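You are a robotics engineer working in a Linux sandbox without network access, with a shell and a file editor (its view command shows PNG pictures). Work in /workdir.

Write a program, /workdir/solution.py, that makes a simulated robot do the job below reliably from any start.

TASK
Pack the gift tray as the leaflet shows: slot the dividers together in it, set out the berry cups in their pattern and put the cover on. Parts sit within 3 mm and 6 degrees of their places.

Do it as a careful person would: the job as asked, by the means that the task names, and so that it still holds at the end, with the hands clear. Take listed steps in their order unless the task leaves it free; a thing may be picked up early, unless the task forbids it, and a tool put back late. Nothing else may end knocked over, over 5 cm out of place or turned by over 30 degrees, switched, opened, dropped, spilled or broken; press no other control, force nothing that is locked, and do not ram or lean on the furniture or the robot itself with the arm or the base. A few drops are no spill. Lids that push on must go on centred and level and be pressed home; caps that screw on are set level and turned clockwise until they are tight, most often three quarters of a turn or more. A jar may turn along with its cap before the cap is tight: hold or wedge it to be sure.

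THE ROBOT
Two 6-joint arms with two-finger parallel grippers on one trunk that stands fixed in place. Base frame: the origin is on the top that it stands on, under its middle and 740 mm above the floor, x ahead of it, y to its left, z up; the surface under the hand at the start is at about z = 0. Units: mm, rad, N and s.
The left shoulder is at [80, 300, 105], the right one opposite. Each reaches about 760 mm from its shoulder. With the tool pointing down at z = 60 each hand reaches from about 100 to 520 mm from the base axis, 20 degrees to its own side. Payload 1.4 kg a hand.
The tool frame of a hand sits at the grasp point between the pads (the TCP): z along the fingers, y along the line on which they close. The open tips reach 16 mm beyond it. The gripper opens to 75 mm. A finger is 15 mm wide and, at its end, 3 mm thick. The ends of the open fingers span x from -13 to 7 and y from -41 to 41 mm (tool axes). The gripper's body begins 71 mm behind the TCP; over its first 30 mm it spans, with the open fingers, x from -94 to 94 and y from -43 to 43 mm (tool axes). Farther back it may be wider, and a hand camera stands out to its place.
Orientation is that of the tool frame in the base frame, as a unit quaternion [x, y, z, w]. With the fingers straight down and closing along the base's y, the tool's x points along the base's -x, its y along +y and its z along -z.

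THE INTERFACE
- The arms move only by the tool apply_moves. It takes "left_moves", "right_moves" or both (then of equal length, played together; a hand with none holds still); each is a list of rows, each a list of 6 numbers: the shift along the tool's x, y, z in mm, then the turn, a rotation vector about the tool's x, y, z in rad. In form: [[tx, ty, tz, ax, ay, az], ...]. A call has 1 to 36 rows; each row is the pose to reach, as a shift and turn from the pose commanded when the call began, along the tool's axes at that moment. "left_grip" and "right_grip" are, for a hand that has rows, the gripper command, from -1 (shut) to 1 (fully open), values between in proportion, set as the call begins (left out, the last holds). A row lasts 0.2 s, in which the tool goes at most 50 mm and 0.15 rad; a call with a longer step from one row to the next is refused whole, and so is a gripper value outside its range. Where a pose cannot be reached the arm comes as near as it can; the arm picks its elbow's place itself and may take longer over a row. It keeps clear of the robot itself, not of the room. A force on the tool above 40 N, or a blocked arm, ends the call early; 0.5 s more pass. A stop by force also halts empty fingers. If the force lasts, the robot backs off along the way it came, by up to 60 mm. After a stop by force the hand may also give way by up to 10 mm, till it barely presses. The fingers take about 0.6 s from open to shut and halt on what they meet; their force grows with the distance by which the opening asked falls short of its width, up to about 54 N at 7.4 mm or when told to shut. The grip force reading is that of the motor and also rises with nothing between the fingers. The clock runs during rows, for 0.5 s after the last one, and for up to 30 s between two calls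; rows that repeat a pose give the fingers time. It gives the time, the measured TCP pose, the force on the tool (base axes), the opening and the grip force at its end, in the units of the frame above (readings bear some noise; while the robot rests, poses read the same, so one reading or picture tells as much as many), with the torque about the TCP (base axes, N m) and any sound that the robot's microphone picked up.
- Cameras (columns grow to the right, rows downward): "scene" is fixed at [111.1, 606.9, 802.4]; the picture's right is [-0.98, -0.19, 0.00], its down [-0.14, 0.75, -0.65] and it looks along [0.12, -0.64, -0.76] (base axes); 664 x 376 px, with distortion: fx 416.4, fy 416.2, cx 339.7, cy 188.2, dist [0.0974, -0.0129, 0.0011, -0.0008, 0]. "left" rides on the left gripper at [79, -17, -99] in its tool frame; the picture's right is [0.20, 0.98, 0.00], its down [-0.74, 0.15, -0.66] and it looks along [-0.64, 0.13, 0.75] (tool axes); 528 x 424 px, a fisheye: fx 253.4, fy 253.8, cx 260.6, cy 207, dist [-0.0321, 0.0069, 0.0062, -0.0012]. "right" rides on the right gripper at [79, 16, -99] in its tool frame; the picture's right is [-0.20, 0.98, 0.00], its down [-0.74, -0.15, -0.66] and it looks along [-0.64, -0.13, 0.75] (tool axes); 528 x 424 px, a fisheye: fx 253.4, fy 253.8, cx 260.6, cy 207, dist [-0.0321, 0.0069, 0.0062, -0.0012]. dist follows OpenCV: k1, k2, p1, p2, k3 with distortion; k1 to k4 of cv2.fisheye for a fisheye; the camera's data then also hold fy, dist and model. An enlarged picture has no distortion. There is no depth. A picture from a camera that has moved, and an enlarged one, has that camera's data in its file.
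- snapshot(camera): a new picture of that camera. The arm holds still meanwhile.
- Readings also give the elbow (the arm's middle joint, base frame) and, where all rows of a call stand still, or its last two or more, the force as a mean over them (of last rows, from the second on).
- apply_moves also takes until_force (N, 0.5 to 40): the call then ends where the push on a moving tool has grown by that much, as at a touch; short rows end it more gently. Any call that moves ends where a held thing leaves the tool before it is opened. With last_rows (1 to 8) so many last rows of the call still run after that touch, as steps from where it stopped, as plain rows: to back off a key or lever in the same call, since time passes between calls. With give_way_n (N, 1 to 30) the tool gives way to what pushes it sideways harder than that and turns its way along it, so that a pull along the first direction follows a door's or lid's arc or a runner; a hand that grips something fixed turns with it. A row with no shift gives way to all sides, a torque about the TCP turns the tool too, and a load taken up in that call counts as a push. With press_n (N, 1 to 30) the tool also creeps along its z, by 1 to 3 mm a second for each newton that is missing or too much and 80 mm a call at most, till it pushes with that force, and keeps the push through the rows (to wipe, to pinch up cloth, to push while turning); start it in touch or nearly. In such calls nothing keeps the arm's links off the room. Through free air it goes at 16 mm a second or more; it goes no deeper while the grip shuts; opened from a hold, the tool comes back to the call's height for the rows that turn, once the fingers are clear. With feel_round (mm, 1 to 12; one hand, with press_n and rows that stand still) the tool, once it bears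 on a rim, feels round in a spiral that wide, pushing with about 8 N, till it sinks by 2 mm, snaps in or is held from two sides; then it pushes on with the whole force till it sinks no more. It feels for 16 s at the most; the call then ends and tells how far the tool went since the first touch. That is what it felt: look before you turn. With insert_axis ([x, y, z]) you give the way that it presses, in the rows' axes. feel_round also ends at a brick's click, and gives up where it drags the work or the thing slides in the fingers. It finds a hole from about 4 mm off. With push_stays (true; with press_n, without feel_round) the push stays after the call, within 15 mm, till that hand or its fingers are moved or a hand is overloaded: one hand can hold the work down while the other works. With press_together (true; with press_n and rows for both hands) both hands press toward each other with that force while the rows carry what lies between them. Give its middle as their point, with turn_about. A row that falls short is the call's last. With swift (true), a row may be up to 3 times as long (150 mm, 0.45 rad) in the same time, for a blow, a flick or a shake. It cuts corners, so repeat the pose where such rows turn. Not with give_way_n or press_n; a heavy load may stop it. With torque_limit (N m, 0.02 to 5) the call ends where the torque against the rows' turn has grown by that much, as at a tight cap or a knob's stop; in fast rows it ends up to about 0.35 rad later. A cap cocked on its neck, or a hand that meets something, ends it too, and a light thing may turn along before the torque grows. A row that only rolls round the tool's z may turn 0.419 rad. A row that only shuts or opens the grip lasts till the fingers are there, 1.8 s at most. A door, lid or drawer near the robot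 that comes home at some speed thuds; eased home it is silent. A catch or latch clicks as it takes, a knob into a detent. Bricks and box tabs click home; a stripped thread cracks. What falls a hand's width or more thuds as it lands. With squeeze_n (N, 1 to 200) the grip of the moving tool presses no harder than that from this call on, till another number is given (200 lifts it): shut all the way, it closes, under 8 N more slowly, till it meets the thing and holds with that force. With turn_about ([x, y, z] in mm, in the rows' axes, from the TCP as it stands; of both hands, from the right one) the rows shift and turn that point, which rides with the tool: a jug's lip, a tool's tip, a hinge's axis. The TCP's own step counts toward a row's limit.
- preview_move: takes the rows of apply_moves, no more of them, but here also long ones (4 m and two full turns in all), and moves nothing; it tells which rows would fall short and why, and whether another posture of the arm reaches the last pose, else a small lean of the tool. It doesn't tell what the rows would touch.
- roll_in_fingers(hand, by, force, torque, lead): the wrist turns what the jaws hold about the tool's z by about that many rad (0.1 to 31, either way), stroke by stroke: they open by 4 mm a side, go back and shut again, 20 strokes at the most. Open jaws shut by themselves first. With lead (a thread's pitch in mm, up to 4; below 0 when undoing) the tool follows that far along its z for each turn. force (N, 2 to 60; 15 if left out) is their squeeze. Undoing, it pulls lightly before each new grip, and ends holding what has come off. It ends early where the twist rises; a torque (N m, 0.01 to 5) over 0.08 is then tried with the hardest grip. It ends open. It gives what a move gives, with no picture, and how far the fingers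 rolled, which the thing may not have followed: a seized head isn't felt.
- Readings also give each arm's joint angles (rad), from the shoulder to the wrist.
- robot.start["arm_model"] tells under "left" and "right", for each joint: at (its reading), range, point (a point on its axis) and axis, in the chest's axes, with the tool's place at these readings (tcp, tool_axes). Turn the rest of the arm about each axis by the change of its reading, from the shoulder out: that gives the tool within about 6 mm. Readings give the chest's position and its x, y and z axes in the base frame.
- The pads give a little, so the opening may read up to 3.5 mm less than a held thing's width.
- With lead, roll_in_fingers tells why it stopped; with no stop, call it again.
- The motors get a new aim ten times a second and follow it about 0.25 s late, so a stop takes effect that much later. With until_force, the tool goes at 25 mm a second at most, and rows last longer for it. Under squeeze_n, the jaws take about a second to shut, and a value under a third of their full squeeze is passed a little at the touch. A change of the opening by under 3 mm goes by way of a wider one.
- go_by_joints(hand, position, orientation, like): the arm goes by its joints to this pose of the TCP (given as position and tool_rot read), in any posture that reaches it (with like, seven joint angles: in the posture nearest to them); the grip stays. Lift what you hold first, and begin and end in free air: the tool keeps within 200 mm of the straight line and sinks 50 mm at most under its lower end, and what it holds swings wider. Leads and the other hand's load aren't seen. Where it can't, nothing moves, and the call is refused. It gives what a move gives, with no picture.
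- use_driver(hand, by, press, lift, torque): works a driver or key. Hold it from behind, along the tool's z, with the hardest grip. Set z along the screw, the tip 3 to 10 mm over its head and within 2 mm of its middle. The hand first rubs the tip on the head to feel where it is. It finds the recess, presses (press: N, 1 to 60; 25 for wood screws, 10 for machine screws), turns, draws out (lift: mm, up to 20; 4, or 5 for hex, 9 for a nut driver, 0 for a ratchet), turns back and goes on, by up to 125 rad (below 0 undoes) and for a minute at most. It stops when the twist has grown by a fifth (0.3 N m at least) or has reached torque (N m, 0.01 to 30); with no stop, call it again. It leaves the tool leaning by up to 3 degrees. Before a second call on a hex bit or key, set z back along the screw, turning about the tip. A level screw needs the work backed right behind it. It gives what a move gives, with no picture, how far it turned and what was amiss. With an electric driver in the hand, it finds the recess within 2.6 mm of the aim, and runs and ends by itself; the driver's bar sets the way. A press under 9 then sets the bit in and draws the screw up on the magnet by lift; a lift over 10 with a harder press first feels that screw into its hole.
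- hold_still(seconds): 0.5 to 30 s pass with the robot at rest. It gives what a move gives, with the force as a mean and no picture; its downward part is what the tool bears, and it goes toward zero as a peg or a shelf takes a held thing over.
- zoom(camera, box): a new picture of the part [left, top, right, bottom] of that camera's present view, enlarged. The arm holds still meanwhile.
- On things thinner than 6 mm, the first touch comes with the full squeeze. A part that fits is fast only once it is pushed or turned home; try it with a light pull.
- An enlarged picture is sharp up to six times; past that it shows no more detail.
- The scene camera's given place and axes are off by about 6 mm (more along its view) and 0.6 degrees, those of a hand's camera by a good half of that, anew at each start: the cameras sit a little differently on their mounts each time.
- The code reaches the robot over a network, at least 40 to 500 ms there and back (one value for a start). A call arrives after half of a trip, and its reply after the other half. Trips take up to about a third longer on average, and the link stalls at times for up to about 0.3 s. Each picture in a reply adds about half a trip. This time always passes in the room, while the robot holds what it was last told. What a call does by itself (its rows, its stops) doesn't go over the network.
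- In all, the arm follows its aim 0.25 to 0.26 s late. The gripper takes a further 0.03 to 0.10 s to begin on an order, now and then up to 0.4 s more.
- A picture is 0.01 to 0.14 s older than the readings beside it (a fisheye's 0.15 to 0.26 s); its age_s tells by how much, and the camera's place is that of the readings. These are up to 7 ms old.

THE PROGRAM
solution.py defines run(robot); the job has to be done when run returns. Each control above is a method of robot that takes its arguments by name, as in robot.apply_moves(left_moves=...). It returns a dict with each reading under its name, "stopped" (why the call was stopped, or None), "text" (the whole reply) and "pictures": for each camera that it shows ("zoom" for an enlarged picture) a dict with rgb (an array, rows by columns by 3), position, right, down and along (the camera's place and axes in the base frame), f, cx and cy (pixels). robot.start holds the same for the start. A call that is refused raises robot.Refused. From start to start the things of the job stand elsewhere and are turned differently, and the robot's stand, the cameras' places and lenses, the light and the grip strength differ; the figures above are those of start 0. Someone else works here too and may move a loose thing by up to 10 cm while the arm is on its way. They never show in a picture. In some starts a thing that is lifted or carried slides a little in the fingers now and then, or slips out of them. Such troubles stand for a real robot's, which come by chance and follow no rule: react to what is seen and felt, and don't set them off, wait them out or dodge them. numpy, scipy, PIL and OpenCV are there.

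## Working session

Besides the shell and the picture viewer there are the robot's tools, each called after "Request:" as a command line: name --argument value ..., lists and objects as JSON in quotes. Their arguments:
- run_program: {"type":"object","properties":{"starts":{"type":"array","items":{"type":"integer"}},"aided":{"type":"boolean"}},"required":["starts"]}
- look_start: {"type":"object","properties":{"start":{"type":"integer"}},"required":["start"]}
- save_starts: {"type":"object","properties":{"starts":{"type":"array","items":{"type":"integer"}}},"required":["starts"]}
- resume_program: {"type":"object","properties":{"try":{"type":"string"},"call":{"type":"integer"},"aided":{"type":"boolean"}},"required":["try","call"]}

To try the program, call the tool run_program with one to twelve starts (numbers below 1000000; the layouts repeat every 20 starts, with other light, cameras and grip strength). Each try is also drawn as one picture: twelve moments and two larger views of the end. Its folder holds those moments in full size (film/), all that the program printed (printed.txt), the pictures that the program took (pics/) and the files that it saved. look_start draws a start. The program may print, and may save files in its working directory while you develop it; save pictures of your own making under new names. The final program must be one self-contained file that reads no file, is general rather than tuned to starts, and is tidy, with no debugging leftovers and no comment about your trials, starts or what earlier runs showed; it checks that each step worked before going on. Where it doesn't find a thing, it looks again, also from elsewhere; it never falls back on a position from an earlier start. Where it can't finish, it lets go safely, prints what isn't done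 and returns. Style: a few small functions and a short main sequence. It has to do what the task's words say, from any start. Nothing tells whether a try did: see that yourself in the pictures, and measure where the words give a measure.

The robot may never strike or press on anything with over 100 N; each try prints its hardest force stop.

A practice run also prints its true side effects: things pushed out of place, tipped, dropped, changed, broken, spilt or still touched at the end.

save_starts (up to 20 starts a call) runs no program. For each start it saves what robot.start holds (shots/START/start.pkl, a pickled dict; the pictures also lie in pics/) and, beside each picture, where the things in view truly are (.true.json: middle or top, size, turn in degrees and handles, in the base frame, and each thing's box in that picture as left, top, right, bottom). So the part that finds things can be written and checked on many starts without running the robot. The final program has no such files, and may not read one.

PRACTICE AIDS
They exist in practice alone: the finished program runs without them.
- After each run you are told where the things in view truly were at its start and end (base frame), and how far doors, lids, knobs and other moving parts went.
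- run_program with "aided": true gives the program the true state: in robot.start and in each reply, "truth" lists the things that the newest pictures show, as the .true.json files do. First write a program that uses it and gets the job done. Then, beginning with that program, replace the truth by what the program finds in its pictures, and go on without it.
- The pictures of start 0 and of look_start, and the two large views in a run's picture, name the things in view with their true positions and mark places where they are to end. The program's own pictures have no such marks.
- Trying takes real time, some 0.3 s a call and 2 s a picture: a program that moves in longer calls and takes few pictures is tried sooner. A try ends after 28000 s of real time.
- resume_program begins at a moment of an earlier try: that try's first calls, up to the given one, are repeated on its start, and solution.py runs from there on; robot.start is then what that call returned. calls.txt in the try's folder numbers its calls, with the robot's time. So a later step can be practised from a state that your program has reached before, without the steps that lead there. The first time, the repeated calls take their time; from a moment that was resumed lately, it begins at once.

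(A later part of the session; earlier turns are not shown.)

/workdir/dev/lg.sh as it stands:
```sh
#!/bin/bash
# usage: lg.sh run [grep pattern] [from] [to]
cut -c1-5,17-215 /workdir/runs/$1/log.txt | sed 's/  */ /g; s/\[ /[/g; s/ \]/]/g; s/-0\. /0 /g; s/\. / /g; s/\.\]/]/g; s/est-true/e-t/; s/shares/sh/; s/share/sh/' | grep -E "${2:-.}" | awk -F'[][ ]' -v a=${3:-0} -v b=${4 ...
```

Request:
run_program --starts '[1001,1005,1006,1009,1013,1019,1020,2000,2003,2005,2010,2014]' --aided true

```text
start 1001: the program ran to its end; ended at 1538 s after 747 calls; force stops 0; side effects: none; picture: runs/028_start1001/film.png
truly, at the start (base frame, mm): divider strip middle [215.0, 435.0, 26.0], turned -90.0 degrees; divider strip middle [260.0, 435.0, 26.0], turned -90.0 degrees; divider strip middle [430.0, 180.0, 26.0], turned -90.0 degrees; divider strip middle [475.0, 180.0, 26.0], turned -90.0 degrees; berry cup middle [138.0, 105.0, 25.0], turned 8.0 degrees; berry cup middle [327.0, -154.0, 37.0], turned 92.0 degrees; berry cup middle [220.0, -94.0, 37.0], turned 14.0 degrees; berry cup middle [458.0, -182.0, 37.0], turned 21.0 degrees; berry cup middle [135.0, 41.0, 25.0], turned -34.0 degrees; berry cup middle [387.0, -228.0, 25.0], turned -170.0 degrees; berry cup middle [462.0, -113.0, 37.0], turned -136.0 degrees; berry cup middle [149.0, -154.0, 25.0], turned -96.0 degrees; berry cup middle [349.0, -64.0, 37.0], turned -64.0 degrees; gift cover middle [400.0, 435.0, 56.0], turned -90.0 degrees; gift tray parts board middle [340.0, 180.0, 12.0], turned -90.0 degrees; gift tray middle [290.0, 180.0, 29.0], turned -90.0 degrees
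truly, at the end (base frame, mm): divider strip middle [261.0, 181.0, 31.0], turned 90.0 degrees; divider strip middle [319.0, 181.0, 31.0], turned 90.0 degrees; divider strip middle [290.0, 209.0, 31.0], turned 0.0 degrees; divider strip middle [290.0, 152.0, 31.0], turned -180.0 degrees; berry cup middle [347.0, 238.0, 42.0], turned -6.0 degrees; berry cup middle [347.0, 181.0, 42.0], turned 3.0 degrees; berry cup middle [232.0, 237.0, 42.0], turned 17.0 degrees; berry cup middle [289.0, 124.0, 42.0], turned 21.0 degrees; berry cup middle [290.0, 181.0, 42.0], turned 56.0 degrees; berry cup middle [233.0, 180.0, 42.0], turned -170.0 degrees; berry cup middle [233.0, 124.0, 42.0], turned -120.0 degrees; berry cup middle [289.0, 239.0, 42.0], turned 99.0 degrees; berry cup middle [348.0, 124.0, 42.0], turned 179.0 degrees; gift cover middle [291.0, 180.0, 61.0], turned -180.0 degrees; gift tray middle [290.0, 181.0, 29.0], turned -90.0 degrees; gift tray parts board middle [340.0, 180.0, 12.0], turned -90.0 degrees

start 1005: the program ran to its end; ended at 954 s after 542 calls; force stops 0; side effects: none; picture: runs/028_start1005/film.png
truly, at the start (base frame, mm): divider strip middle [215.0, 385.0, 26.0], turned -90.0 degrees; divider strip middle [260.0, 385.0, 26.0], turned -90.0 degrees; divider strip middle [430.0, 130.0, 26.0], turned -90.0 degrees; divider strip middle [475.0, 130.0, 26.0], turned -90.0 degrees; berry cup middle [448.0, -57.0, 37.0], turned -66.0 degrees; berry cup middle [322.0, -106.0, 37.0], turned 54.0 degrees; berry cup middle [240.0, -43.0, 37.0], turned 108.0 degrees; berry cup middle [407.0, -128.0, 37.0], turned -14.0 degrees; berry cup middle [137.0, 166.0, 25.0], turned -26.0 degrees; berry cup middle [255.0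, -274.0, 25.0], turned -48.0 degrees; berry cup middle [174.0, -258.0, 25.0], turned -136.0 degrees; berry cup middle [468.0, -207.0, 37.0], turned 27.0 degrees; berry cup middle [136.0, -183.0, 25.0], turned -43.0 degrees; gift cover middle [373.0, 397.0, 56.0], turned -90.0 degrees; gift tray parts board middle [340.0, 130.0, 12.0], turned -90.0 degrees; gift tray middle [290.0, 130.0, 29.0], turned -90.0 degrees
truly, at the end (base frame, mm): divider strip middle [318.0, 130.0, 31.0], turned 90.0 degrees; divider strip middle [262.0, 130.0, 31.0], turned 90.0 degrees; divider strip middle [290.0, 158.0, 31.0], turned 0.0 degrees; divider strip middle [290.0, 101.0, 31.0], turned -180.0 degrees; berry cup middle [258.0, 167.0, 70.0], turned -102.0 degrees; berry cup middle [290.0, 186.0, 42.0], turned 68.0 degrees; berry cup middle [347.0, 187.0, 42.0], turned -71.0 degrees; berry cup middle [347.0, 129.0, 42.0], turned 178.0 degrees; berry cup middle [291.0, 133.0, 42.0], turned 3.0 degrees; berry cup middle [234.0, 130.0, 42.0], turned 12.0 degrees; berry cup middle [174.0, -258.0, 25.0], turned -136.0 degrees; berry cup middle [290.0, 75.0, 42.0], turned 72.0 degrees; berry cup middle [136.0, -183.0, 25.0], turned -43.0 degrees; gift cover middle [217.0, 628.0, 44.0], turned 0.0 degrees; gift tray middle [290.0, 130.0, 29.0], turned -90.0 degrees; gift tray parts board middle [340.0, 130.0, 12.0], turned -90.0 degrees
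Not done: berry cups, cover (the pink cup was not found).

start 1006: the program ran to its end; ended at 791 s after 433 calls; force stops 0; side effects: none; picture: runs/028_start1006/film.png
truly, at the start (base frame, mm): divider strip middle [215.0, 335.0, 26.0], turned -90.0 degrees; divider strip middle [260.0, 335.0, 26.0], turned -90.0 degrees; divider strip middle [430.0, 80.0, 26.0], turned -90.0 degrees; divider strip middle [475.0, 80.0, 26.0], turned -90.0 degrees; berry cup middle [456.0, -81.0, 37.0], turned -71.0 degrees; berry cup middle [295.0, -152.0, 37.0], turned -127.0 degrees; berry cup middle [182.0, -147.0, 37.0], turned 111.0 degrees; berry cup middle [256.0, -329.0, 25.0], turned 36.0 degrees; berry cup middle [121.0, 165.0, 25.0], turned 50.0 degrees; berry cup middle [155.0, -82.0, 25.0], turned 18.0 degrees; berry cup middle [401.0, -206.0, 37.0], turned -151.0 degrees; berry cup middle [194.0, -239.0, 37.0], turned -138.0 degrees; berry cup middle [492.0, -189.0, 37.0], turned 75.0 degrees; gift cover middle [387.0, 390.0, 56.0], turned -105.0 degrees; gift tray parts board middle [340.0, 80.0, 12.0], turned -90.0 degrees; gift tray middle [290.0, 80.0, 29.0], turned -90.0 degrees
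truly, at the end (base frame, mm): divider strip middle [319.0, 79.0, 31.0], turned 90.0 degrees; divider strip middle [262.0, 79.0, 31.0], turned -90.0 degrees; divider strip middle [290.0, 108.0, 31.0], turned 0.0 degrees; divider strip middle [291.0, 51.0, 31.0], turned 0.0 degrees; berry cup middle [456.0, -81.0, 37.0], turned -71.0 degrees; berry cup middle [348.0, 80.0, 42.0], turned -112.0 degrees; berry cup middle [311.0, 56.0, 65.0], turned 114.0 degrees; berry cup middle [235.0, 81.0, 42.0], turned 126.0 degrees; berry cup middle [285.0, 80.0, 42.0], turned 68.0 degrees; berry cup middle [290.0, 137.0, 42.0], turned -132.0 degrees; berry cup middle [401.0, -206.0, 37.0], turned -151.0 degrees; berry cup middle [289.0, 21.0, 42.0], turned -77.0 degrees; berry cup middle [492.0, -189.0, 37.0], turned 75.0 degrees; gift cover middle [387.0, 390.0, 56.0], turned -105.0 degrees; truffle middle [300.0, 788.0, 8.0], turned 126.0 degrees; gift tray middle [290.0, 80.0, 29.0], turned -90.0 degrees
Not done: berry cups, cover (the pink cup was not found).

start 1009: the program ran to its end; ended at 1409 s after 805 calls; force stops 0; side effects: none; picture: runs/028_start1009/film.png
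truly, at the start (base frame, mm): divider strip middle [215.0, 385.0, 26.0], turned -90.0 degrees; divider strip middle [260.0, 385.0, 26.0], turned -90.0 degrees; divider strip middle [430.0, 130.0, 26.0], turned -90.0 degrees; divider strip middle [475.0, 130.0, 26.0], turned -90.0 degrees; berry cup middle [310.0, -266.0, 25.0], turned -85.0 degrees; berry cup middle [321.0, -81.0, 37.0], turned 58.0 degrees; berry cup middle [367.0, -194.0, 37.0], turned -103.0 degrees; berry cup middle [211.0, -54.0, 37.0], turned 66.0 degrees; berry cup middle [453.0, -122.0, 37.0], turned 177.0 degrees; berry cup middle [134.0, -165.0, 25.0], turned -113.0 degrees; berry cup middle [129.0, -69.0, 25.0], turned 130.0 degrees; berry cup middle [237.0, -195.0, 37.0], turned 28.0 degrees; berry cup middle [469.0, -22.0, 37.0], turned -67.0 degrees; gift cover middle [383.0, 456.0, 56.0], turned -94.0 degrees; gift tray parts board middle [340.0, 130.0, 12.0], turned -90.0 degrees; gift tray middle [290.0, 130.0, 29.0], turned -90.0 degrees
truly, at the end (base frame, mm): divider strip middle [319.0, 130.0, 31.0], turned 90.0 degrees; divider strip middle [261.0, 131.0, 31.0], turned -90.0 degrees; divider strip middle [290.0, 159.0, 31.0], turned 0.0 degrees; divider strip middle [290.0, 102.0, 31.0], turned 180.0 degrees; berry cup middle [232.0, 73.0, 42.0], turned 144.0 degrees; berry cup middle [348.0, 129.0, 42.0], turned 73.0 degrees; berry cup middle [232.0, 187.0, 42.0], turned 145.0 degrees; berry cup middle [289.0, 187.0, 42.0], turned -120.0 degrees; berry cup middle [289.0, 129.0, 42.0], turned -168.0 degrees; berry cup middle [233.0, 130.0, 42.0], turned 168.0 degrees; berry cup middle [347.0, 185.0, 42.0], turned 159.0 degrees; berry cup middle [291.0, 74.0, 42.0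], turned 43.0 degrees; berry cup middle [347.0, 72.0, 42.0], turned 37.0 degrees; gift cover middle [291.0, 129.0, 61.0], turned 90.0 degrees; gift tray middle [290.0, 130.0, 29.0], turned -90.0 degrees; gift tray parts board middle [340.0, 130.0, 12.0], turned -90.0 degrees

start 1013: the program ran to its end; ended at 1458 s after 834 calls; force stops 0; side effects: none; picture: runs/028_start1013/film.png
truly, at the start (base frame, mm): divider strip middle [215.0, 335.0, 26.0], turned -90.0 degrees; divider strip middle [260.0, 335.0, 26.0], turned -90.0 degrees; divider strip middle [430.0, 80.0, 26.0], turned -90.0 degrees; divider strip middle [475.0, 80.0, 26.0], turned -90.0 degrees; berry cup middle [119.0, -77.0, 19.0], turned 54.0 degrees; berry cup middle [445.0, -315.0, 25.0], turned -101.0 degrees; berry cup middle [148.0, 14.0, 25.0], turned 99.0 degrees; berry cup middle [297.0, -158.0, 37.0], turned 146.0 degrees; berry cup middle [150.0, 169.0, 25.0], turned -37.0 degrees; berry cup middle [443.0, -250.0, 37.0], turned -11.0 degrees; berry cup middle [287.0, -246.0, 37.0], turned -52.0 degrees; berry cup middle [410.0, -58.0, 37.0], turned 158.0 degrees; berry cup middle [471.0, -122.0, 37.0], turned 166.0 degrees; gift cover middle [396.0, 290.0, 56.0], turned 89.0 degrees; gift tray parts board middle [340.0, 80.0, 12.0], turned -90.0 degrees; gift tray middle [290.0, 80.0, 29.0], turned -90.0 degrees
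truly, at the end (base frame, mm): divider strip middle [263.0, 81.0, 31.0], turned 90.0 degrees; divider strip middle [319.0, 81.0, 31.0], turned 90.0 degrees; divider strip middle [291.0, 109.0, 31.0], turned 0.0 degrees; divider strip middle [291.0, 52.0, 31.0], turned -180.0 degrees; berry cup middle [235.0, 23.0, 42.0], turned 21.0 degrees; berry cup middle [291.0, 24.0, 42.0], turned -28.0 degrees; berry cup middle [348.0, 137.0, 42.0], turned 58.0 degrees; berry cup middle [349.0, 81.0, 42.0], turned 161.0 degrees; berry cup middle [291.0, 80.0, 42.0], turned -71.0 degrees; berry cup middle [236.0, 81.0, 42.0], turned 81.0 degrees; berry cup middle [233.0, 138.0, 42.0], turned 150.0 degrees; berry cup middle [291.0, 137.0, 42.0], turned 160.0 degrees; berry cup middle [349.0, 24.0, 42.0], turned 132.0 degrees; gift cover middle [290.0, 81.0, 61.0], turned 0.0 degrees; truffle middle [200.0, 783.0, 8.0], turned 36.0 degrees; gift tray middle [291.0, 81.0, 29.0], turned -90.0 degrees

start 1019: the program ran to its end; ended at 1743 s after 918 calls; force stops 0; side effects: none; picture: runs/028_start1019/film.png
truly, at the start (base frame, mm): divider strip middle [215.0, 335.0, 26.0], turned -90.0 degrees; divider strip middle [260.0, 335.0, 26.0], turned -90.0 degrees; divider strip middle [430.0, 80.0, 26.0], turned -90.0 degrees; divider strip middle [475.0, 80.0, 26.0], turned -90.0 degrees; berry cup middle [138.0, -224.0, 25.0], turned -116.0 degrees; berry cup middle [465.0, -191.0, 37.0], turned -43.0 degrees; berry cup middle [147.0, 27.0, 25.0], turned -63.0 degrees; berry cup middle [350.0, -225.0, 37.0], turned -136.0 degrees; berry cup middle [228.0, -173.0, 37.0], turned -91.0 degrees; berry cup middle [288.0, -127.0, 37.0], turned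 -15.0 degrees; berry cup middle [463.0, -110.0, 37.0], turned 133.0 degrees; berry cup middle [143.0, 118.0, 25.0], turned 0.0 degrees; berry cup middle [276.0, -330.0, 25.0], turned -123.0 degrees; gift cover middle [400.0, 335.0, 56.0], turned -90.0 degrees; gift tray parts board middle [340.0, 80.0, 12.0], turned -90.0 degrees; gift tray middle [290.0, 80.0, 29.0], turned -90.0 degrees
truly, at the end (base frame, mm): divider strip middle [262.0, 83.0, 31.0], turned 90.0 degrees; divider strip middle [319.0, 83.0, 31.0], turned 90.0 degrees; divider strip middle [291.0, 111.0, 31.0], turned 0.0 degrees; divider strip middle [290.0, 54.0, 31.0], turned 0.0 degrees; berry cup middle [348.0, 27.0, 42.0], turned 170.0 degrees; berry cup middle [291.0, 26.0, 42.0], turned -13.0 degrees; berry cup middle [347.0, 140.0, 42.0], turned 148.0 degrees; berry cup middle [234.0, 83.0, 42.0], turned -162.0 degrees; berry cup middle [291.0, 83.0, 42.0], turned -76.0 degrees; berry cup middle [348.0, 84.0, 42.0], turned 30.0 degrees; berry cup middle [235.0, 138.0, 42.0], turned 148.0 degrees; berry cup middle [290.0, 141.0, 42.0], turned -101.0 degrees; berry cup middle [233.0, 26.0, 42.0], turned -121.0 degrees; gift cover middle [291.0, 83.0, 61.0], turned 90.0 degrees; truffle middle [200.0, 783.0, 8.0], turned 36.0 degrees; gift tray middle [290.0, 82.0, 29.0], turned -90.0 degrees

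start 1020: the program ran to its end; ended at 1374 s after 695 calls; force stops 0; side effects: none; picture: runs/028_start1020/film.png
truly, at the start (base frame, mm): divider strip middle [215.0, 235.0, 26.0], turned -90.0 degrees; divider strip middle [260.0, 235.0, 26.0], turned -90.0 degrees; divider strip middle [430.0, -20.0, 26.0], turned -90.0 degrees; divider strip middle [475.0, -20.0, 26.0], turned -90.0 degrees; berry cup middle [355.0, -273.0, 37.0], turned -34.0 degrees; berry cup middle [420.0, -167.0, 37.0], turned -131.0 degrees; berry cup middle [156.0, -227.0, 25.0], turned -162.0 degrees; berry cup middle [201.0, -410.0, 25.0], turned -115.0 degrees; berry cup middle [491.0, -286.0, 37.0], turned -167.0 degrees; berry cup middle [138.0, -69.0, 25.0], turned -30.0 degrees; berry cup middle [310.0, -185.0, 37.0], turned 172.0 degrees; berry cup middle [377.0, -408.0, 25.0], turned -124.0 degrees; berry cup middle [430.0, -262.0, 37.0], turned 99.0 degrees; gift cover middle [400.0, 235.0, 56.0], turned -90.0 degrees; gift tray parts board middle [340.0, -20.0, 12.0], turned -90.0 degrees; gift tray middle [290.0, -20.0, 29.0], turned -90.0 degrees
truly, at the end (base frame, mm): divider strip middle [263.0, -19.0, 31.0], turned -90.0 degrees; divider strip middle [320.0, -19.0, 31.0], turned -90.0 degrees; divider strip middle [292.0, 9.0, 31.0], turned 0.0 degrees; divider strip middle [292.0, -48.0, 31.0], turned -180.0 degrees; berry cup middle [355.0, -273.0, 37.0], turned -34.0 degrees; berry cup middle [236.0, -21.0, 42.0], turned -178.0 degrees; berry cup middle [156.0, -227.0, 25.0], turned -162.0 degrees; berry cup middle [201.0, -410.0, 25.0], turned -115.0 degrees; berry cup middle [292.0, -21.0, 42.0], turned -101.0 degrees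; berry cup middle [293.0, 36.0, 42.0], turned 166.0 degrees; berry cup middle [310.0, -185.0, 37.0], turned 172.0 degrees; berry cup middle [348.0, -19.0, 42.0], turned 100.0 degrees; berry cup middle [430.0, -262.0, 37.0], turned 99.0 degrees; gift cover middle [400.0, 235.0, 56.0], turned -90.0 degrees; truffle middle [300.0, 688.0, 8.0], turned 126.0 degrees; chocolate heart middle [178.0, 762.0, 0.0], turned -90.0 degrees
Not done: berry cups, cover (the white cup is not in its place).

start 2000: the program ran to its end; ended at 2134 s after 1094 calls; force stops 0; side effects: none; picture: runs/028_start2000/film.png
truly, at the start (base frame, mm): divider strip middle [215.0, 235.0, 26.0], turned -90.0 degrees; divider strip middle [260.0, 235.0, 26.0], turned -90.0 degrees; divider strip middle [430.0, -20.0, 26.0], turned -90.0 degrees; divider strip middle [475.0, -20.0, 26.0], turned -90.0 degrees; berry cup middle [355.0, -273.0, 37.0], turned -34.0 degrees; berry cup middle [420.0, -167.0, 37.0], turned -131.0 degrees; berry cup middle [156.0, -227.0, 25.0], turned -162.0 degrees; berry cup middle [201.0, -410.0, 25.0], turned -115.0 degrees; berry cup middle [491.0, -286.0, 37.0], turned -167.0 degrees; berry cup middle [138.0, -69.0, 25.0], turned -30.0 degrees; berry cup middle [310.0, -185.0, 37.0], turned 172.0 degrees; berry cup middle [377.0, -408.0, 25.0], turned -124.0 degrees; berry cup middle [430.0, -262.0, 37.0], turned 99.0 degrees; gift cover middle [400.0, 235.0, 56.0], turned -90.0 degrees; gift tray parts board middle [340.0, -20.0, 12.0], turned -90.0 degrees; gift tray middle [290.0, -20.0, 29.0], turned -90.0 degrees
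truly, at the end (base frame, mm): divider strip middle [256.0, -3.0, 31.0], turned -88.0 degrees; divider strip middle [313.0, -2.0, 31.0], turned -88.0 degrees; divider strip middle [350.0, -334.0, 26.0], turned 180.0 degrees; divider strip middle [474.0, -19.0, 26.0], turned -90.0 degrees; berry cup middle [354.0, -272.0, 37.0], turned -34.0 degrees; berry cup middle [419.0, -166.0, 37.0], turned -131.0 degrees; berry cup middle [156.0, -227.0, 25.0], turned -162.0 degrees; berry cup middle [201.0, -410.0, 25.0], turned -115.0 degrees; berry cup middle [490.0, -285.0, 37.0], turned -167.0 degrees; berry cup middle [138.0, -69.0, 25.0], turned -30.0 degrees; berry cup middle [309.0, -184.0, 37.0], turned 172.0 degrees; berry cup middle [377.0, -408.0, 25.0], turned -124.0 degrees; berry cup middle [429.0, -261.0, 37.0], turned 99.0 degrees; gift cover middle [400.0, 236.0, 56.0], turned -90.0 degrees; truffle middle [300.0, 688.0, 8.0], turned 126.0 degrees; chocolate heart middle [178.0, 762.0, 0.0], turned -90.0 degrees
Not done: white dividers (the white divider is not in its place).

start 2003: the program ran to its end; ended at 724 s after 304 calls; force stops 0; side effects: none; picture: runs/028_start2003/film.png
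truly, at the start (base frame, mm): divider strip middle [215.0, 35.0, 26.0], turned -90.0 degrees; divider strip middle [260.0, 35.0, 26.0], turned -90.0 degrees; divider strip middle [430.0, -220.0, 26.0], turned -90.0 degrees; divider strip middle [475.0, -220.0, 26.0], turned -90.0 degrees; berry cup middle [305.0, -513.0, 37.0], turned -11.0 degrees; berry cup middle [479.0, -398.0, 37.0], turned -110.0 degrees; berry cup middle [337.0, -581.0, 37.0], turned 120.0 degrees; berry cup middle [145.0, -512.0, 25.0], turned -71.0 degrees; berry cup middle [130.0, -181.0, 25.0], turned -157.0 degrees; berry cup middle [186.0, -608.0, 25.0], turned -57.0 degrees; berry cup middle [456.0, -643.0, 19.0], turned 138.0 degrees; berry cup middle [313.0, -420.0, 37.0], turned -134.0 degrees; berry cup middle [229.0, -503.0, 37.0], turned 24.0 degrees; gift cover middle [382.0, 131.0, 56.0], turned -3.0 degrees; truffle middle [300.0, 488.0, 8.0], turned 126.0 degrees; truffle middle [200.0, 483.0, 8.0], turned 36.0 degrees
truly, at the end (base frame, mm): divider strip middle [319.0, -220.0, 31.0], turned -90.0 degrees; divider strip middle [263.0, -219.0, 31.0], turned -90.0 degrees; divider strip middle [394.0, -223.0, 17.0], turned -90.0 degrees; divider strip middle [500.0, -220.0, 13.0], turned -89.0 degrees; berry cup middle [305.0, -513.0, 37.0], turned -11.0 degrees; berry cup middle [479.0, -398.0, 37.0], turned -110.0 degrees; berry cup middle [337.0, -581.0, 37.0], turned 120.0 degrees; berry cup middle [145.0, -512.0, 25.0], turned -71.0 degrees; berry cup middle [130.0, -181.0, 25.0], turned -157.0 degrees; berry cup middle [186.0, -608.0, 25.0], turned -57.0 degrees; berry cup middle [456.0, -643.0, 19.0], turned 138.0 degrees; berry cup middle [313.0, -420.0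, 37.0], turned -134.0 degrees; berry cup middle [229.0, -503.0, 37.0], turned 24.0 degrees; gift cover middle [382.0, 131.0, 56.0], turned -3.0 degrees; truffle middle [200.0, 483.0, 8.0], turned 36.0 degrees; truffle middle [300.0, 488.0, 8.0], turned 126.0 degrees
Not done: white dividers (the white divider is not in its place).

start 2005: the program ran to its end; ended at 644 s after 349 calls; force stops 0; side effects: none; picture: runs/028_start2005/film.png
truly, at the start (base frame, mm): divider strip middle [215.0, 385.0, 26.0], turned -90.0 degrees; divider strip middle [260.0, 385.0, 26.0], turned -90.0 degrees; divider strip middle [430.0, 130.0, 26.0], turned -90.0 degrees; divider strip middle [475.0, 130.0, 26.0], turned -90.0 degrees; berry cup middle [448.0, -57.0, 37.0], turned -66.0 degrees; berry cup middle [322.0, -106.0, 37.0], turned 54.0 degrees; berry cup middle [240.0, -43.0, 37.0], turned 108.0 degrees; berry cup middle [407.0, -128.0, 37.0], turned -14.0 degrees; berry cup middle [137.0, 166.0, 25.0], turned -26.0 degrees; berry cup middle [255.0, -274.0, 25.0], turned -48.0 degrees; berry cup middle [174.0, -258.0, 25.0], turned -136.0 degrees; berry cup middle [468.0, -207.0, 37.0], turned 27.0 degrees; berry cup middle [136.0, -183.0, 25.0], turned -43.0 degrees; gift cover middle [373.0, 397.0, 56.0], turned -90.0 degrees; gift tray parts board middle [340.0, 130.0, 12.0], turned -90.0 degrees; gift tray middle [290.0, 130.0, 29.0], turned -90.0 degrees
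truly, at the end (base frame, mm): divider strip middle [315.0, 130.0, 31.0], turned 90.0 degrees; divider strip middle [258.0, 130.0, 31.0], turned 90.0 degrees; divider strip middle [287.0, 158.0, 31.0], turned 0.0 degrees; divider strip middle [286.0, 101.0, 31.0], turned 180.0 degrees; berry cup middle [448.0, -57.0, 37.0], turned -66.0 degrees; berry cup middle [322.0, -106.0, 37.0], turned 54.0 degrees; berry cup middle [240.0, -43.0, 37.0], turned 108.0 degrees; berry cup middle [407.0, -128.0, 37.0], turned -14.0 degrees; berry cup middle [137.0, 166.0, 25.0], turned -26.0 degrees; berry cup middle [255.0, -274.0, 25.0], turned -48.0 degrees; berry cup middle [174.0, -258.0, 25.0], turned -136.0 degrees; berry cup middle [468.0, -207.0, 37.0], turned 27.0 degrees; berry cup middle [136.0, -183.0, 25.0], turned -43.0 degrees; gift cover middle [216.0, 628.0, 44.0], turned 0.0 degrees; gift tray middle [287.0, 130.0, 29.0], turned -90.0 degrees; gift tray parts board middle [340.0, 130.0, 12.0], turned -90.0 degrees

start 2010: the program ran to its end; ended at 1677 s after 743 calls; force stops 0; side effects: none; picture: runs/028_start2010/film.png
truly, at the start (base frame, mm): divider strip middle [215.0, 235.0, 26.0], turned -90.0 degrees; divider strip middle [260.0, 235.0, 26.0], turned -90.0 degrees; divider strip middle [430.0, -20.0, 26.0], turned -90.0 degrees; divider strip middle [475.0, -20.0, 26.0], turned -90.0 degrees; berry cup middle [445.0, -225.0, 37.0], turned 153.0 degrees; berry cup middle [147.0, -162.0, 25.0], turned -79.0 degrees; berry cup middle [349.0, -332.0, 37.0], turned -26.0 degrees; berry cup middle [181.0, -268.0, 37.0], turned 98.0 degrees; berry cup middle [348.0, -209.0, 37.0], turned -99.0 degrees; berry cup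 middle [457.0, -371.0, 37.0], turned 18.0 degrees; berry cup middle [137.0, 34.0, 25.0], turned 127.0 degrees; berry cup middle [316.0, -451.0, 19.0], turned -40.0 degrees; gift cover middle [432.0, 302.0, 54.0], turned -91.0 degrees; gift tray parts board middle [340.0, -20.0, 12.0], turned -90.0 degrees; gift tray middle [290.0, -20.0, 29.0], turned -90.0 degrees; gift tray leaflet middle [615.0, -20.0, 133.0], turned -90.0 degrees
truly, at the end (base frame, mm): divider strip middle [262.0, -21.0, 31.0], turned 90.0 degrees; divider strip middle [319.0, -21.0, 31.0], turned -90.0 degrees; divider strip middle [399.0, -23.0, 16.0], turned -89.0 degrees; divider strip middle [291.0, 8.0, 31.0], turned -180.0 degrees; berry cup middle [156.0, -385.0, 25.0], turned 121.0 degrees; berry cup middle [445.0, -225.0, 37.0], turned 153.0 degrees; berry cup middle [147.0, -162.0, 25.0], turned -79.0 degrees; berry cup middle [349.0, -332.0, 37.0], turned -26.0 degrees; berry cup middle [181.0, -268.0, 37.0], turned 98.0 degrees; berry cup middle [348.0, -209.0, 37.0], turned -99.0 degrees; berry cup middle [457.0, -371.0, 37.0], turned 18.0 degrees; berry cup middle [137.0, 34.0, 25.0], turned 127.0 degrees; berry cup middle [316.0, -451.0, 19.0], turned -40.0 degrees; gift cover middle [432.0, 303.0, 54.0], turned -91.0 degrees; truffle middle [200.0, 683.0, 8.0], turned 36.0 degrees; truffle middle [300.0, 688.0, 8.0], turned 126.0 degrees
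Not done: white dividers (the white divider is not in its place).

start 2014: the program ran to its end; ended at 997 s after 471 calls; force stops 0; side effects: none; picture: runs/028_start2014/film.png
truly, at the start (base frame, mm): divider strip middle [215.0, 435.0, 26.0], turned -90.0 degrees; divider strip middle [260.0, 435.0, 26.0], turned -90.0 degrees; divider strip middle [430.0, 180.0, 26.0], turned -90.0 degrees; divider strip middle [475.0, 180.0, 26.0], turned -90.0 degrees; berry cup middle [307.0, -96.0, 37.0], turned 28.0 degrees; berry cup middle [123.0, 56.0, 25.0], turned -174.0 degrees; berry cup middle [307.0, 32.0, 37.0], turned -59.0 degrees; berry cup middle [127.0, -137.0, 25.0], turned 2.0 degrees; berry cup middle [323.0, 326.0, 37.0], turned -137.0 degrees; berry cup middle [361.0, -212.0, 25.0], turned 135.0 degrees; berry cup middle [455.0, -57.0, 37.0], turned 42.0 degrees; berry cup middle [150.0, -26.0, 25.0], turned -51.0 degrees; berry cup middle [431.0, -220.0, 21.0], turned 11.0 degrees; gift cover middle [435.0, 533.0, 54.0], turned 162.0 degrees; gift tray parts board middle [340.0, 180.0, 12.0], turned -90.0 degrees; gift tray middle [290.0, 180.0, 29.0], turned -90.0 degrees
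truly, at the end (base frame, mm): divider strip middle [264.0, 179.0, 31.0], turned 90.0 degrees; divider strip middle [321.0, 180.0, 31.0], turned 90.0 degrees; divider strip middle [292.0, 208.0, 31.0], turned -180.0 degrees; divider strip middle [293.0, 151.0, 31.0], turned -180.0 degrees; berry cup middle [307.0, -96.0, 37.0], turned 28.0 degrees; berry cup middle [123.0, 56.0, 25.0], turned -174.0 degrees; berry cup middle [307.0, 32.0, 37.0], turned -59.0 degrees; berry cup middle [127.0, -137.0, 25.0], turned 2.0 degrees; berry cup middle [323.0, 326.0, 37.0], turned -137.0 degrees; berry cup middle [361.0, -212.0, 25.0], turned 135.0 degrees; berry cup middle [455.0, -57.0, 37.0], turned 42.0 degrees; berry cup middle [150.0, -26.0, 25.0], turned -51.0 degrees; berry cup middle [431.0, -220.0, 21.0], turned 11.0 degrees; gift cover middle [436.0, 534.0, 53.0], turned 162.0 degrees; gift tray middle [292.0, 180.0, 29.0], turned -90.0 degrees; gift tray parts board middle [340.0, 180.0, 12.0], turned -90.0 degrees
```

```bash
cd /workdir; for s in 1001 1009 1013 1019 1020; do echo == $s; dev/lg.sh 028_start$s 'PICK.*OTHER|DROP|SHOVE|UNCOVER|FAILED|NOT HOME|INSPECT False|!!|LOST' | cut -c1-110 | uniq -f1 | head -24; done
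```

```text
== 1001
[202 DROP white cup 25 [56 -24 78 0 0 45]
[212 PICK white cup [55 -20 37 -65 72 65] 336 goals cost 182 left OTHERGRIP tilt 0
[381 DROP pink cup 46 [-59 12 82 0 0 -45]
[391 PICK pink cup [-40 44 37 -105 36 105] 336 goals cost 218 left OTHERGRIP tilt 0
[494 DROP pink cup 14 [58 -70 76 0 0 -45]
[504 PICK pink cup [56 -78 37 -68 70 68] 336 goals cost 178 left OTHERGRIP tilt 0
[617 DROP cover 139 [54 129 76 0 0 90]
[621 UNCOVER
[657 INSPECT False
== 1009
[177 !! apply_moves stopped in row 8 (left hand): the held thing left the tool; the commanded pose is now the 
[179 FAILED the white cup is not in the hand
[245 DROP white cup 64 [-78 -60 77 0 0 -135]
[255 PICK white cup [-36 -57 37 126 2 -126] 336 goals cost 178 left OTHERGRIP tilt 0
[302 NOT HOME 3.3
[314 NOT HOME 3.1
[327 NOT HOME 4.0
[337 NOT HOME 3.5
[339 FAILED the white cup does not go home
[339 FAILED the white cup can't be set down as it is held
[422 DROP pink cup 20 [-51 38 73 0 0 -165]
[434 PICK pink cup [-59 35 37 -66 71 66] 336 goals cost 183 left OTHERGRIP tilt 0
[536 FAILED something has been moved
[552 DROP pink cup 25 [-52 -81 74 0 0 45]
[563 PICK pink cup [-61 -79 37 -61 74 61] 336 goals cost 178 left OTHERGRIP tilt 10
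[654 !! apply_moves stopped in row 8 (left hand): the held thing left the tool; the commanded pose is now the 
[656 FAILED the cover is not in the hand
[671 !! apply_moves stopped in row 8 (left hand): the held thing left the tool; the commanded pose is now the 
[673 FAILED the cover is not in the hand
[689 DROP cover 36 [8 36 88 0 0 90]
[693 UNCOVER
== 1013
[258 DROP white cup 12 [-50 -11 80 0 0 135]
[294 FAILED something has been moved
[332 DROP pink cup 12 [47 51 73 0 0 45]
[398 DROP pink cup 21 [71 -73 78 0 0 45]
[409 PICK pink cup [50 -36 37 56 77 -56] 336 goals cost 186 right OTHERGRIP tilt 10
[424 !! apply_moves stopped in row 8 (right hand): the held thing left the tool; the commanded pose is now the
[426 FAILED the pink cup is not in the hand
[434 PICK pink cup [65 -77 37 -84 59 84] 336 goals cost 183 right OTHERGRIP tilt 10
[596 INSPECT False
[636 DROP cover 78 [35 71 80 0 0 0]
[640 UNCOVER
[655 !! apply_moves stopped in row 8 (left hand): the held thing left the tool; the commanded pose is now the 
[657 FAILED the cover is not in the hand
[657 UNCOVER
[723 INSPECT False
== 1019
[198 DROP white cup 60 [-59 50 83 0 0 -135]
[237 DROP white cup 50 [44 -45 69 0 0 -45]
[247 PICK white cup [35 -54 37 1 90 -1] 336 goals cost 184 left OTHERGRIP tilt 0
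[303 NOT HOME 5.7
[350 DROP white cup 61 [-35 -56 82 0 0 45]
[361 PICK white cup [-79 -55 37 -1 90 1] 336 goals cost 181 right OTHERGRIP tilt 0
[419 NOT HOME 8.7
[430 NOT HOME 2.9
[554 !! apply_moves stopped in row 8 (left hand): the held thing left the tool; the commanded pose is now the 
[556 FAILED the pink cup is not in the hand
[655 FAILED something has been moved
[706 INSPECT False
[784 DROP cover 65 [21 64 81 0 0 90]
[788 UNCOVER
== 1020
[98 FAILED something has been moved
[203 FAILED the tray comes along
[219 FAILED the fingers have missed the white divider
[230 FAILED something has been moved
[255 FAILED the fingers have missed the dark cup
[261 SHOVE [201 -272 12 0 0 0]
[422 DROP white cup 63 [63 -63 74 0 0 45]
[464 DROP white cup 32 [-30 -20 74 0 0 45]
[474 PICK white cup [-35 -8 37 -116 21 116] 336 goals cost 180 right OTHERGRIP tilt 10
[487 !! apply_moves stopped in row 8 (right hand): the held thing left the tool; the commanded pose is now the
[489 FAILED the white cup is not in the hand
[495 PICK white cup [-37 -13 37 -107 34 107] 336 goals cost 176 right OTHERGRIP tilt 10
[529 FAILED something has been moved
[694 FAILED the white cup is not in its place
```

```bash
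cd /workdir; for s in 2000 2003 2010; do echo == $s; dev/lg.sh 028_start$s 'FIND|PICK|DROP|HANDOVER|FAILED|NOT HOME|INSPECT False|DONE' | cut -c1-125 | uniq -f1 | awk '/white div/{f=1} f' | head -30; done
```

```text
== 2000
[192 PICK white divider [140 0 12 0 0 90] 2 goals cost 21 left tilt 22
[204 DROP white divider 0.04 4 [135 0 35 4 -3 -86]
[214 FIND white divider ok lean 5 [141.8 1.5 34.8 4 -3.1 -89.2] e-t [-14.32 -0.7 27.71] tilt 128 yaw -90.0
[214 PICK white divider [142 1 35 4 -3 -89] 2 goals cost 19 right tilt 12
[217 FAILED something has been moved
[223 FIND white divider ok lean 128 [143.8 2 30.6 96 96.1 46.7] e-t [-0.17 -0.01 0.95] tilt 128 yaw -90.0
[223 PICK white divider [144 2 31 96 96 47] 34 goals cost 97 right OTHERGRIP ROLLED tilt 27
[265 FIND white divider ok lean 90 [15.3 107.2 13 0.1 127.6 126.7] e-t [0.31 0.19 -0.11] tilt 90 yaw 180.0
[265 PICK white divider [15 107 13 0 128 127] 20 goals cost 169 right OTHERGRIP tilt 15
[279 HANDOVER
[282 PICK white divider [-12 91 96 10 -62 -148] 34 goals cost 69 left ROLLED tilt 20
[294 FAILED the fingers have missed the white divider
[298 FAILED the white divider is not in the hand
[305 FIND white divider ok lean 84 [-28.2 134 14.2 84 6.7 6.1] e-t [-0.19 0.25 -0.36] tilt 84 yaw -172.0
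[305 PICK white divider [-28 134 14 84 7 6] 20 goals cost 117 left OTHERGRIP tilt 6
[316 HANDOVER
[319 PICK white divider [-10 89 68 46 0 0] 34 goals cost 72 right tilt 46
[341 PICK white divider [59 -315 12 0 0 0] 2 goals cost 17 right tilt 0
[377 NOT HOME 3.6
[403 NOT HOME 3.5
[417 FAILED the white divider does not go home
[428 PICK white divider [58 -316 12 0 0 -0] 2 goals cost 17 right tilt 0
[451 NOT HOME 3.4
[493 FAILED the white divider does not go home
[507 PICK white divider [59 -316 12 0 0 -0] 2 goals cost 17 right tilt 0
[529 NOT HOME 3.6
[542 NOT HOME 3.5
[572 FAILED the white divider does not go home
[587 PICK white divider [58 -316 12 0 0 -0] 2 goals cost 17 right tilt 0
[608 NOT HOME 3.4
== 2003
[120 PICK white divider [140 0 12 0 0 90] 2 goals cost 16 right tilt 0
[131 DROP white divider 0.0 8 [137 -1 49 6 -6 -90]
[140 FIND white divider ok lean 119 [133.8 -2.8 27.1 -90 -89.6 52.9] e-t [0.52 0.27 0.4] tilt 120 yaw -90.0
[140 PICK white divider [134 -3 27 -90 -90 53] 20 goals cost 101 right OTHERGRIP ROLLED tilt 4
[151 FAILED the fingers have missed the white divider
[157 FIND white divider ok lean 119 [133.4 -2.6 27 89.8 -90.1 -52.7] e-t [0.18 0.35 0.26] tilt 120 yaw -90.0
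[157 PICK white divider [133 -3 27 90 -90 -53] 20 goals cost 103 right OTHERGRIP ROLLED tilt 4
[169 FAILED the fingers have missed the white divider
[175 FIND white divider ok lean 102 [87.7 -2.4 19.4 77.5 78 63.5] e-t [0.41 -0.36 -0.46] tilt 105 yaw -90.0
[175 PICK white divider [88 -2 19 78 78 63] 20 goals cost 112 right OTHERGRIP ROLLED tilt 0
[187 FAILED the fingers have missed the white divider
[193 FIND white divider ok lean 120 [92.1 -3 30.4 91 90.7 52.2] e-t [0.2 0.01 6.32] tilt 105 yaw -90.0
[193 PICK white divider [92 -3 30 91 91 52] 2 goals cost inf left tilt 118
[193 FAILED no hand can reach the white divider
[199 FIND white divider ok lean 120 [92.2 -2.9 29.7 90.8 90.5 52.4] e-t [0.36 0.04 5.75] tilt 105 yaw -90.0
[199 PICK white divider [185 0 12 0 0 90] 2 goals cost 16 right tilt 0
[212 DROP white divider 0.0 -8 [189 0 49 -6 7 -90]
[221 FIND white divider ok lean 124 [193.5 -0.1 27.1 93.7 94 50.1] e-t [0.05 0.01 0.18] tilt 120 yaw -90.0
[221 PICK white divider [193 0 27 94 94 50] 52 goals cost 95 right OTHERGRIP ROLLED tilt 31
[224 FAILED something has been moved
[230 FIND white divider ok lean 119 [193.7 -0.2 26.4 89.6 90.1 53.1] e-t [0.98 -0.22 0.68] tilt 120 yaw -90.0
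[230 PICK white divider [194 0 26 90 90 53] 20 goals cost 107 right OTHERGRIP ROLLED tilt 4
[247 FAILED the fingers have missed the white divider
[253 FIND white divider ok lean 88 [196.1 0 14 67.5 68.9 70.5] e-t [0.14 0.26 1.36] tilt 90 yaw -89.0
[253 PICK white divider [196 0 14 67 69 71] 20 goals cost 125 right OTHERGRIP tilt 2
[258 FAILED something has been moved
[264 FIND white divider ok lean 83 [196.3 0 13.7 63.3 65 72.7] e-t [0.22 0.23 2.37] tilt 90 yaw -89.0
[264 PICK white divider [196 0 14 63 65 73] 20 goals cost 110 right OTHERGRIP tilt 7
[267 FAILED something has been moved
[273 FIND white divider ok lean 84 [196.4 0 13.7 64 65.5 72.6] e-t [0.29 0.21 2.17] tilt 90 yaw -89.0
== 2010
[493 PICK white divider [140 0 12 0 0 90] 2 goals cost 18 right tilt 11
[507 DROP white divider 0.0 -8 [141 -1 42 -7 -7 90]
[516 FIND white divider ok lean 130 [137.5 -1.2 31.4 -97.8 -97.5 45.6] e-t [0.83 -0.25 0.42] tilt 131 yaw -90.0
[516 PICK white divider [138 -1 31 -98 -97 46] 20 goals cost 105 left OTHERGRIP ROLLED tilt 15
[529 FAILED the fingers have missed the white divider
[536 FIND white divider ok lean 128 [136.6 -1.2 30.8 96.2 -96.6 -46.4] e-t [0.63 -0.19 1.09] tilt 128 yaw -90.0
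[536 PICK white divider [137 -1 31 96 -97 -46] 20 goals cost 114 left OTHERGRIP ROLLED tilt 20
[549 FAILED the fingers have missed the white divider
[556 FIND white divider ok lean 127 [136.5 -1.3 30.2 95.4 -95.7 -47.2] e-t [0.33 0.7 0.73] tilt 127 yaw -90.0
[556 PICK white divider [136 -1 30 95 -96 -47] 20 goals cost 114 left OTHERGRIP ROLLED tilt 12
[569 FAILED the fingers have missed the white divider
[576 FIND white divider ok lean 126 [136.2 -1.7 29.7 94.6 -94.9 -48.3] e-t [0.81 0.25 0.55] tilt 126 yaw -90.0
[576 PICK white divider [136 -2 30 95 -95 -48] 20 goals cost 114 left OTHERGRIP ROLLED tilt 11
[590 FAILED the fingers have missed the white divider
[597 FIND white divider ok lean 99 [95.2 -2.7 18.2 -76.5 75.7 -64.4] e-t [0.06 0.45 -0.1] tilt 101 yaw -89.0
[597 PICK white divider [95 -3 18 -77 76 -64] 2 goals cost inf left tilt 99
[597 FAILED no hand can reach the white divider
[603 FIND white divider ok lean 99 [95 -2.7 18.3 -76.3 75.6 -64.3] e-t [-0.18 0.4 0.06] tilt 101 yaw -89.0
[603 PICK white divider [185 0 12 0 0 90] 2 goals cost 21 right tilt 22
[606 FAILED something has been moved
[612 FIND white divider ok lean 0 [185.7 -0.1 12.9 -0.2 0 89.9] e-t [0.67 -0.07 0.88] tilt 0 yaw -90.0
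[612 PICK white divider [186 0 13 0 0 90] 2 goals cost 21 right tilt 22
[629 DROP white divider 0.0 8 [189 1 44 6 5 90]
[638 FIND white divider ok lean 1 [203.3 10.1 13.9 1 0.5 89.5] e-t [0.55 -0.02 1.93] tilt 0 yaw -90.0
[638 PICK white divider [203 10 14 1 0 90] 2 goals cost 22 right tilt 22
[664 DONE white divider [0 28.5] 0.11
[664 PICK white divider [95 -3 18 -76 76 -64] 2 goals cost inf left tilt 99
[664 FAILED no hand can reach the white divider
[670 FIND white divider ok lean 100 [95.2 -2.7 18.6 -76.7 76 -64.2] e-t [-0.01 0.37 0.21] tilt 101 yaw -89.0
[670 PICK white divider [95 -3 19 -77 76 -64] 2 goals cost inf left tilt 99
```

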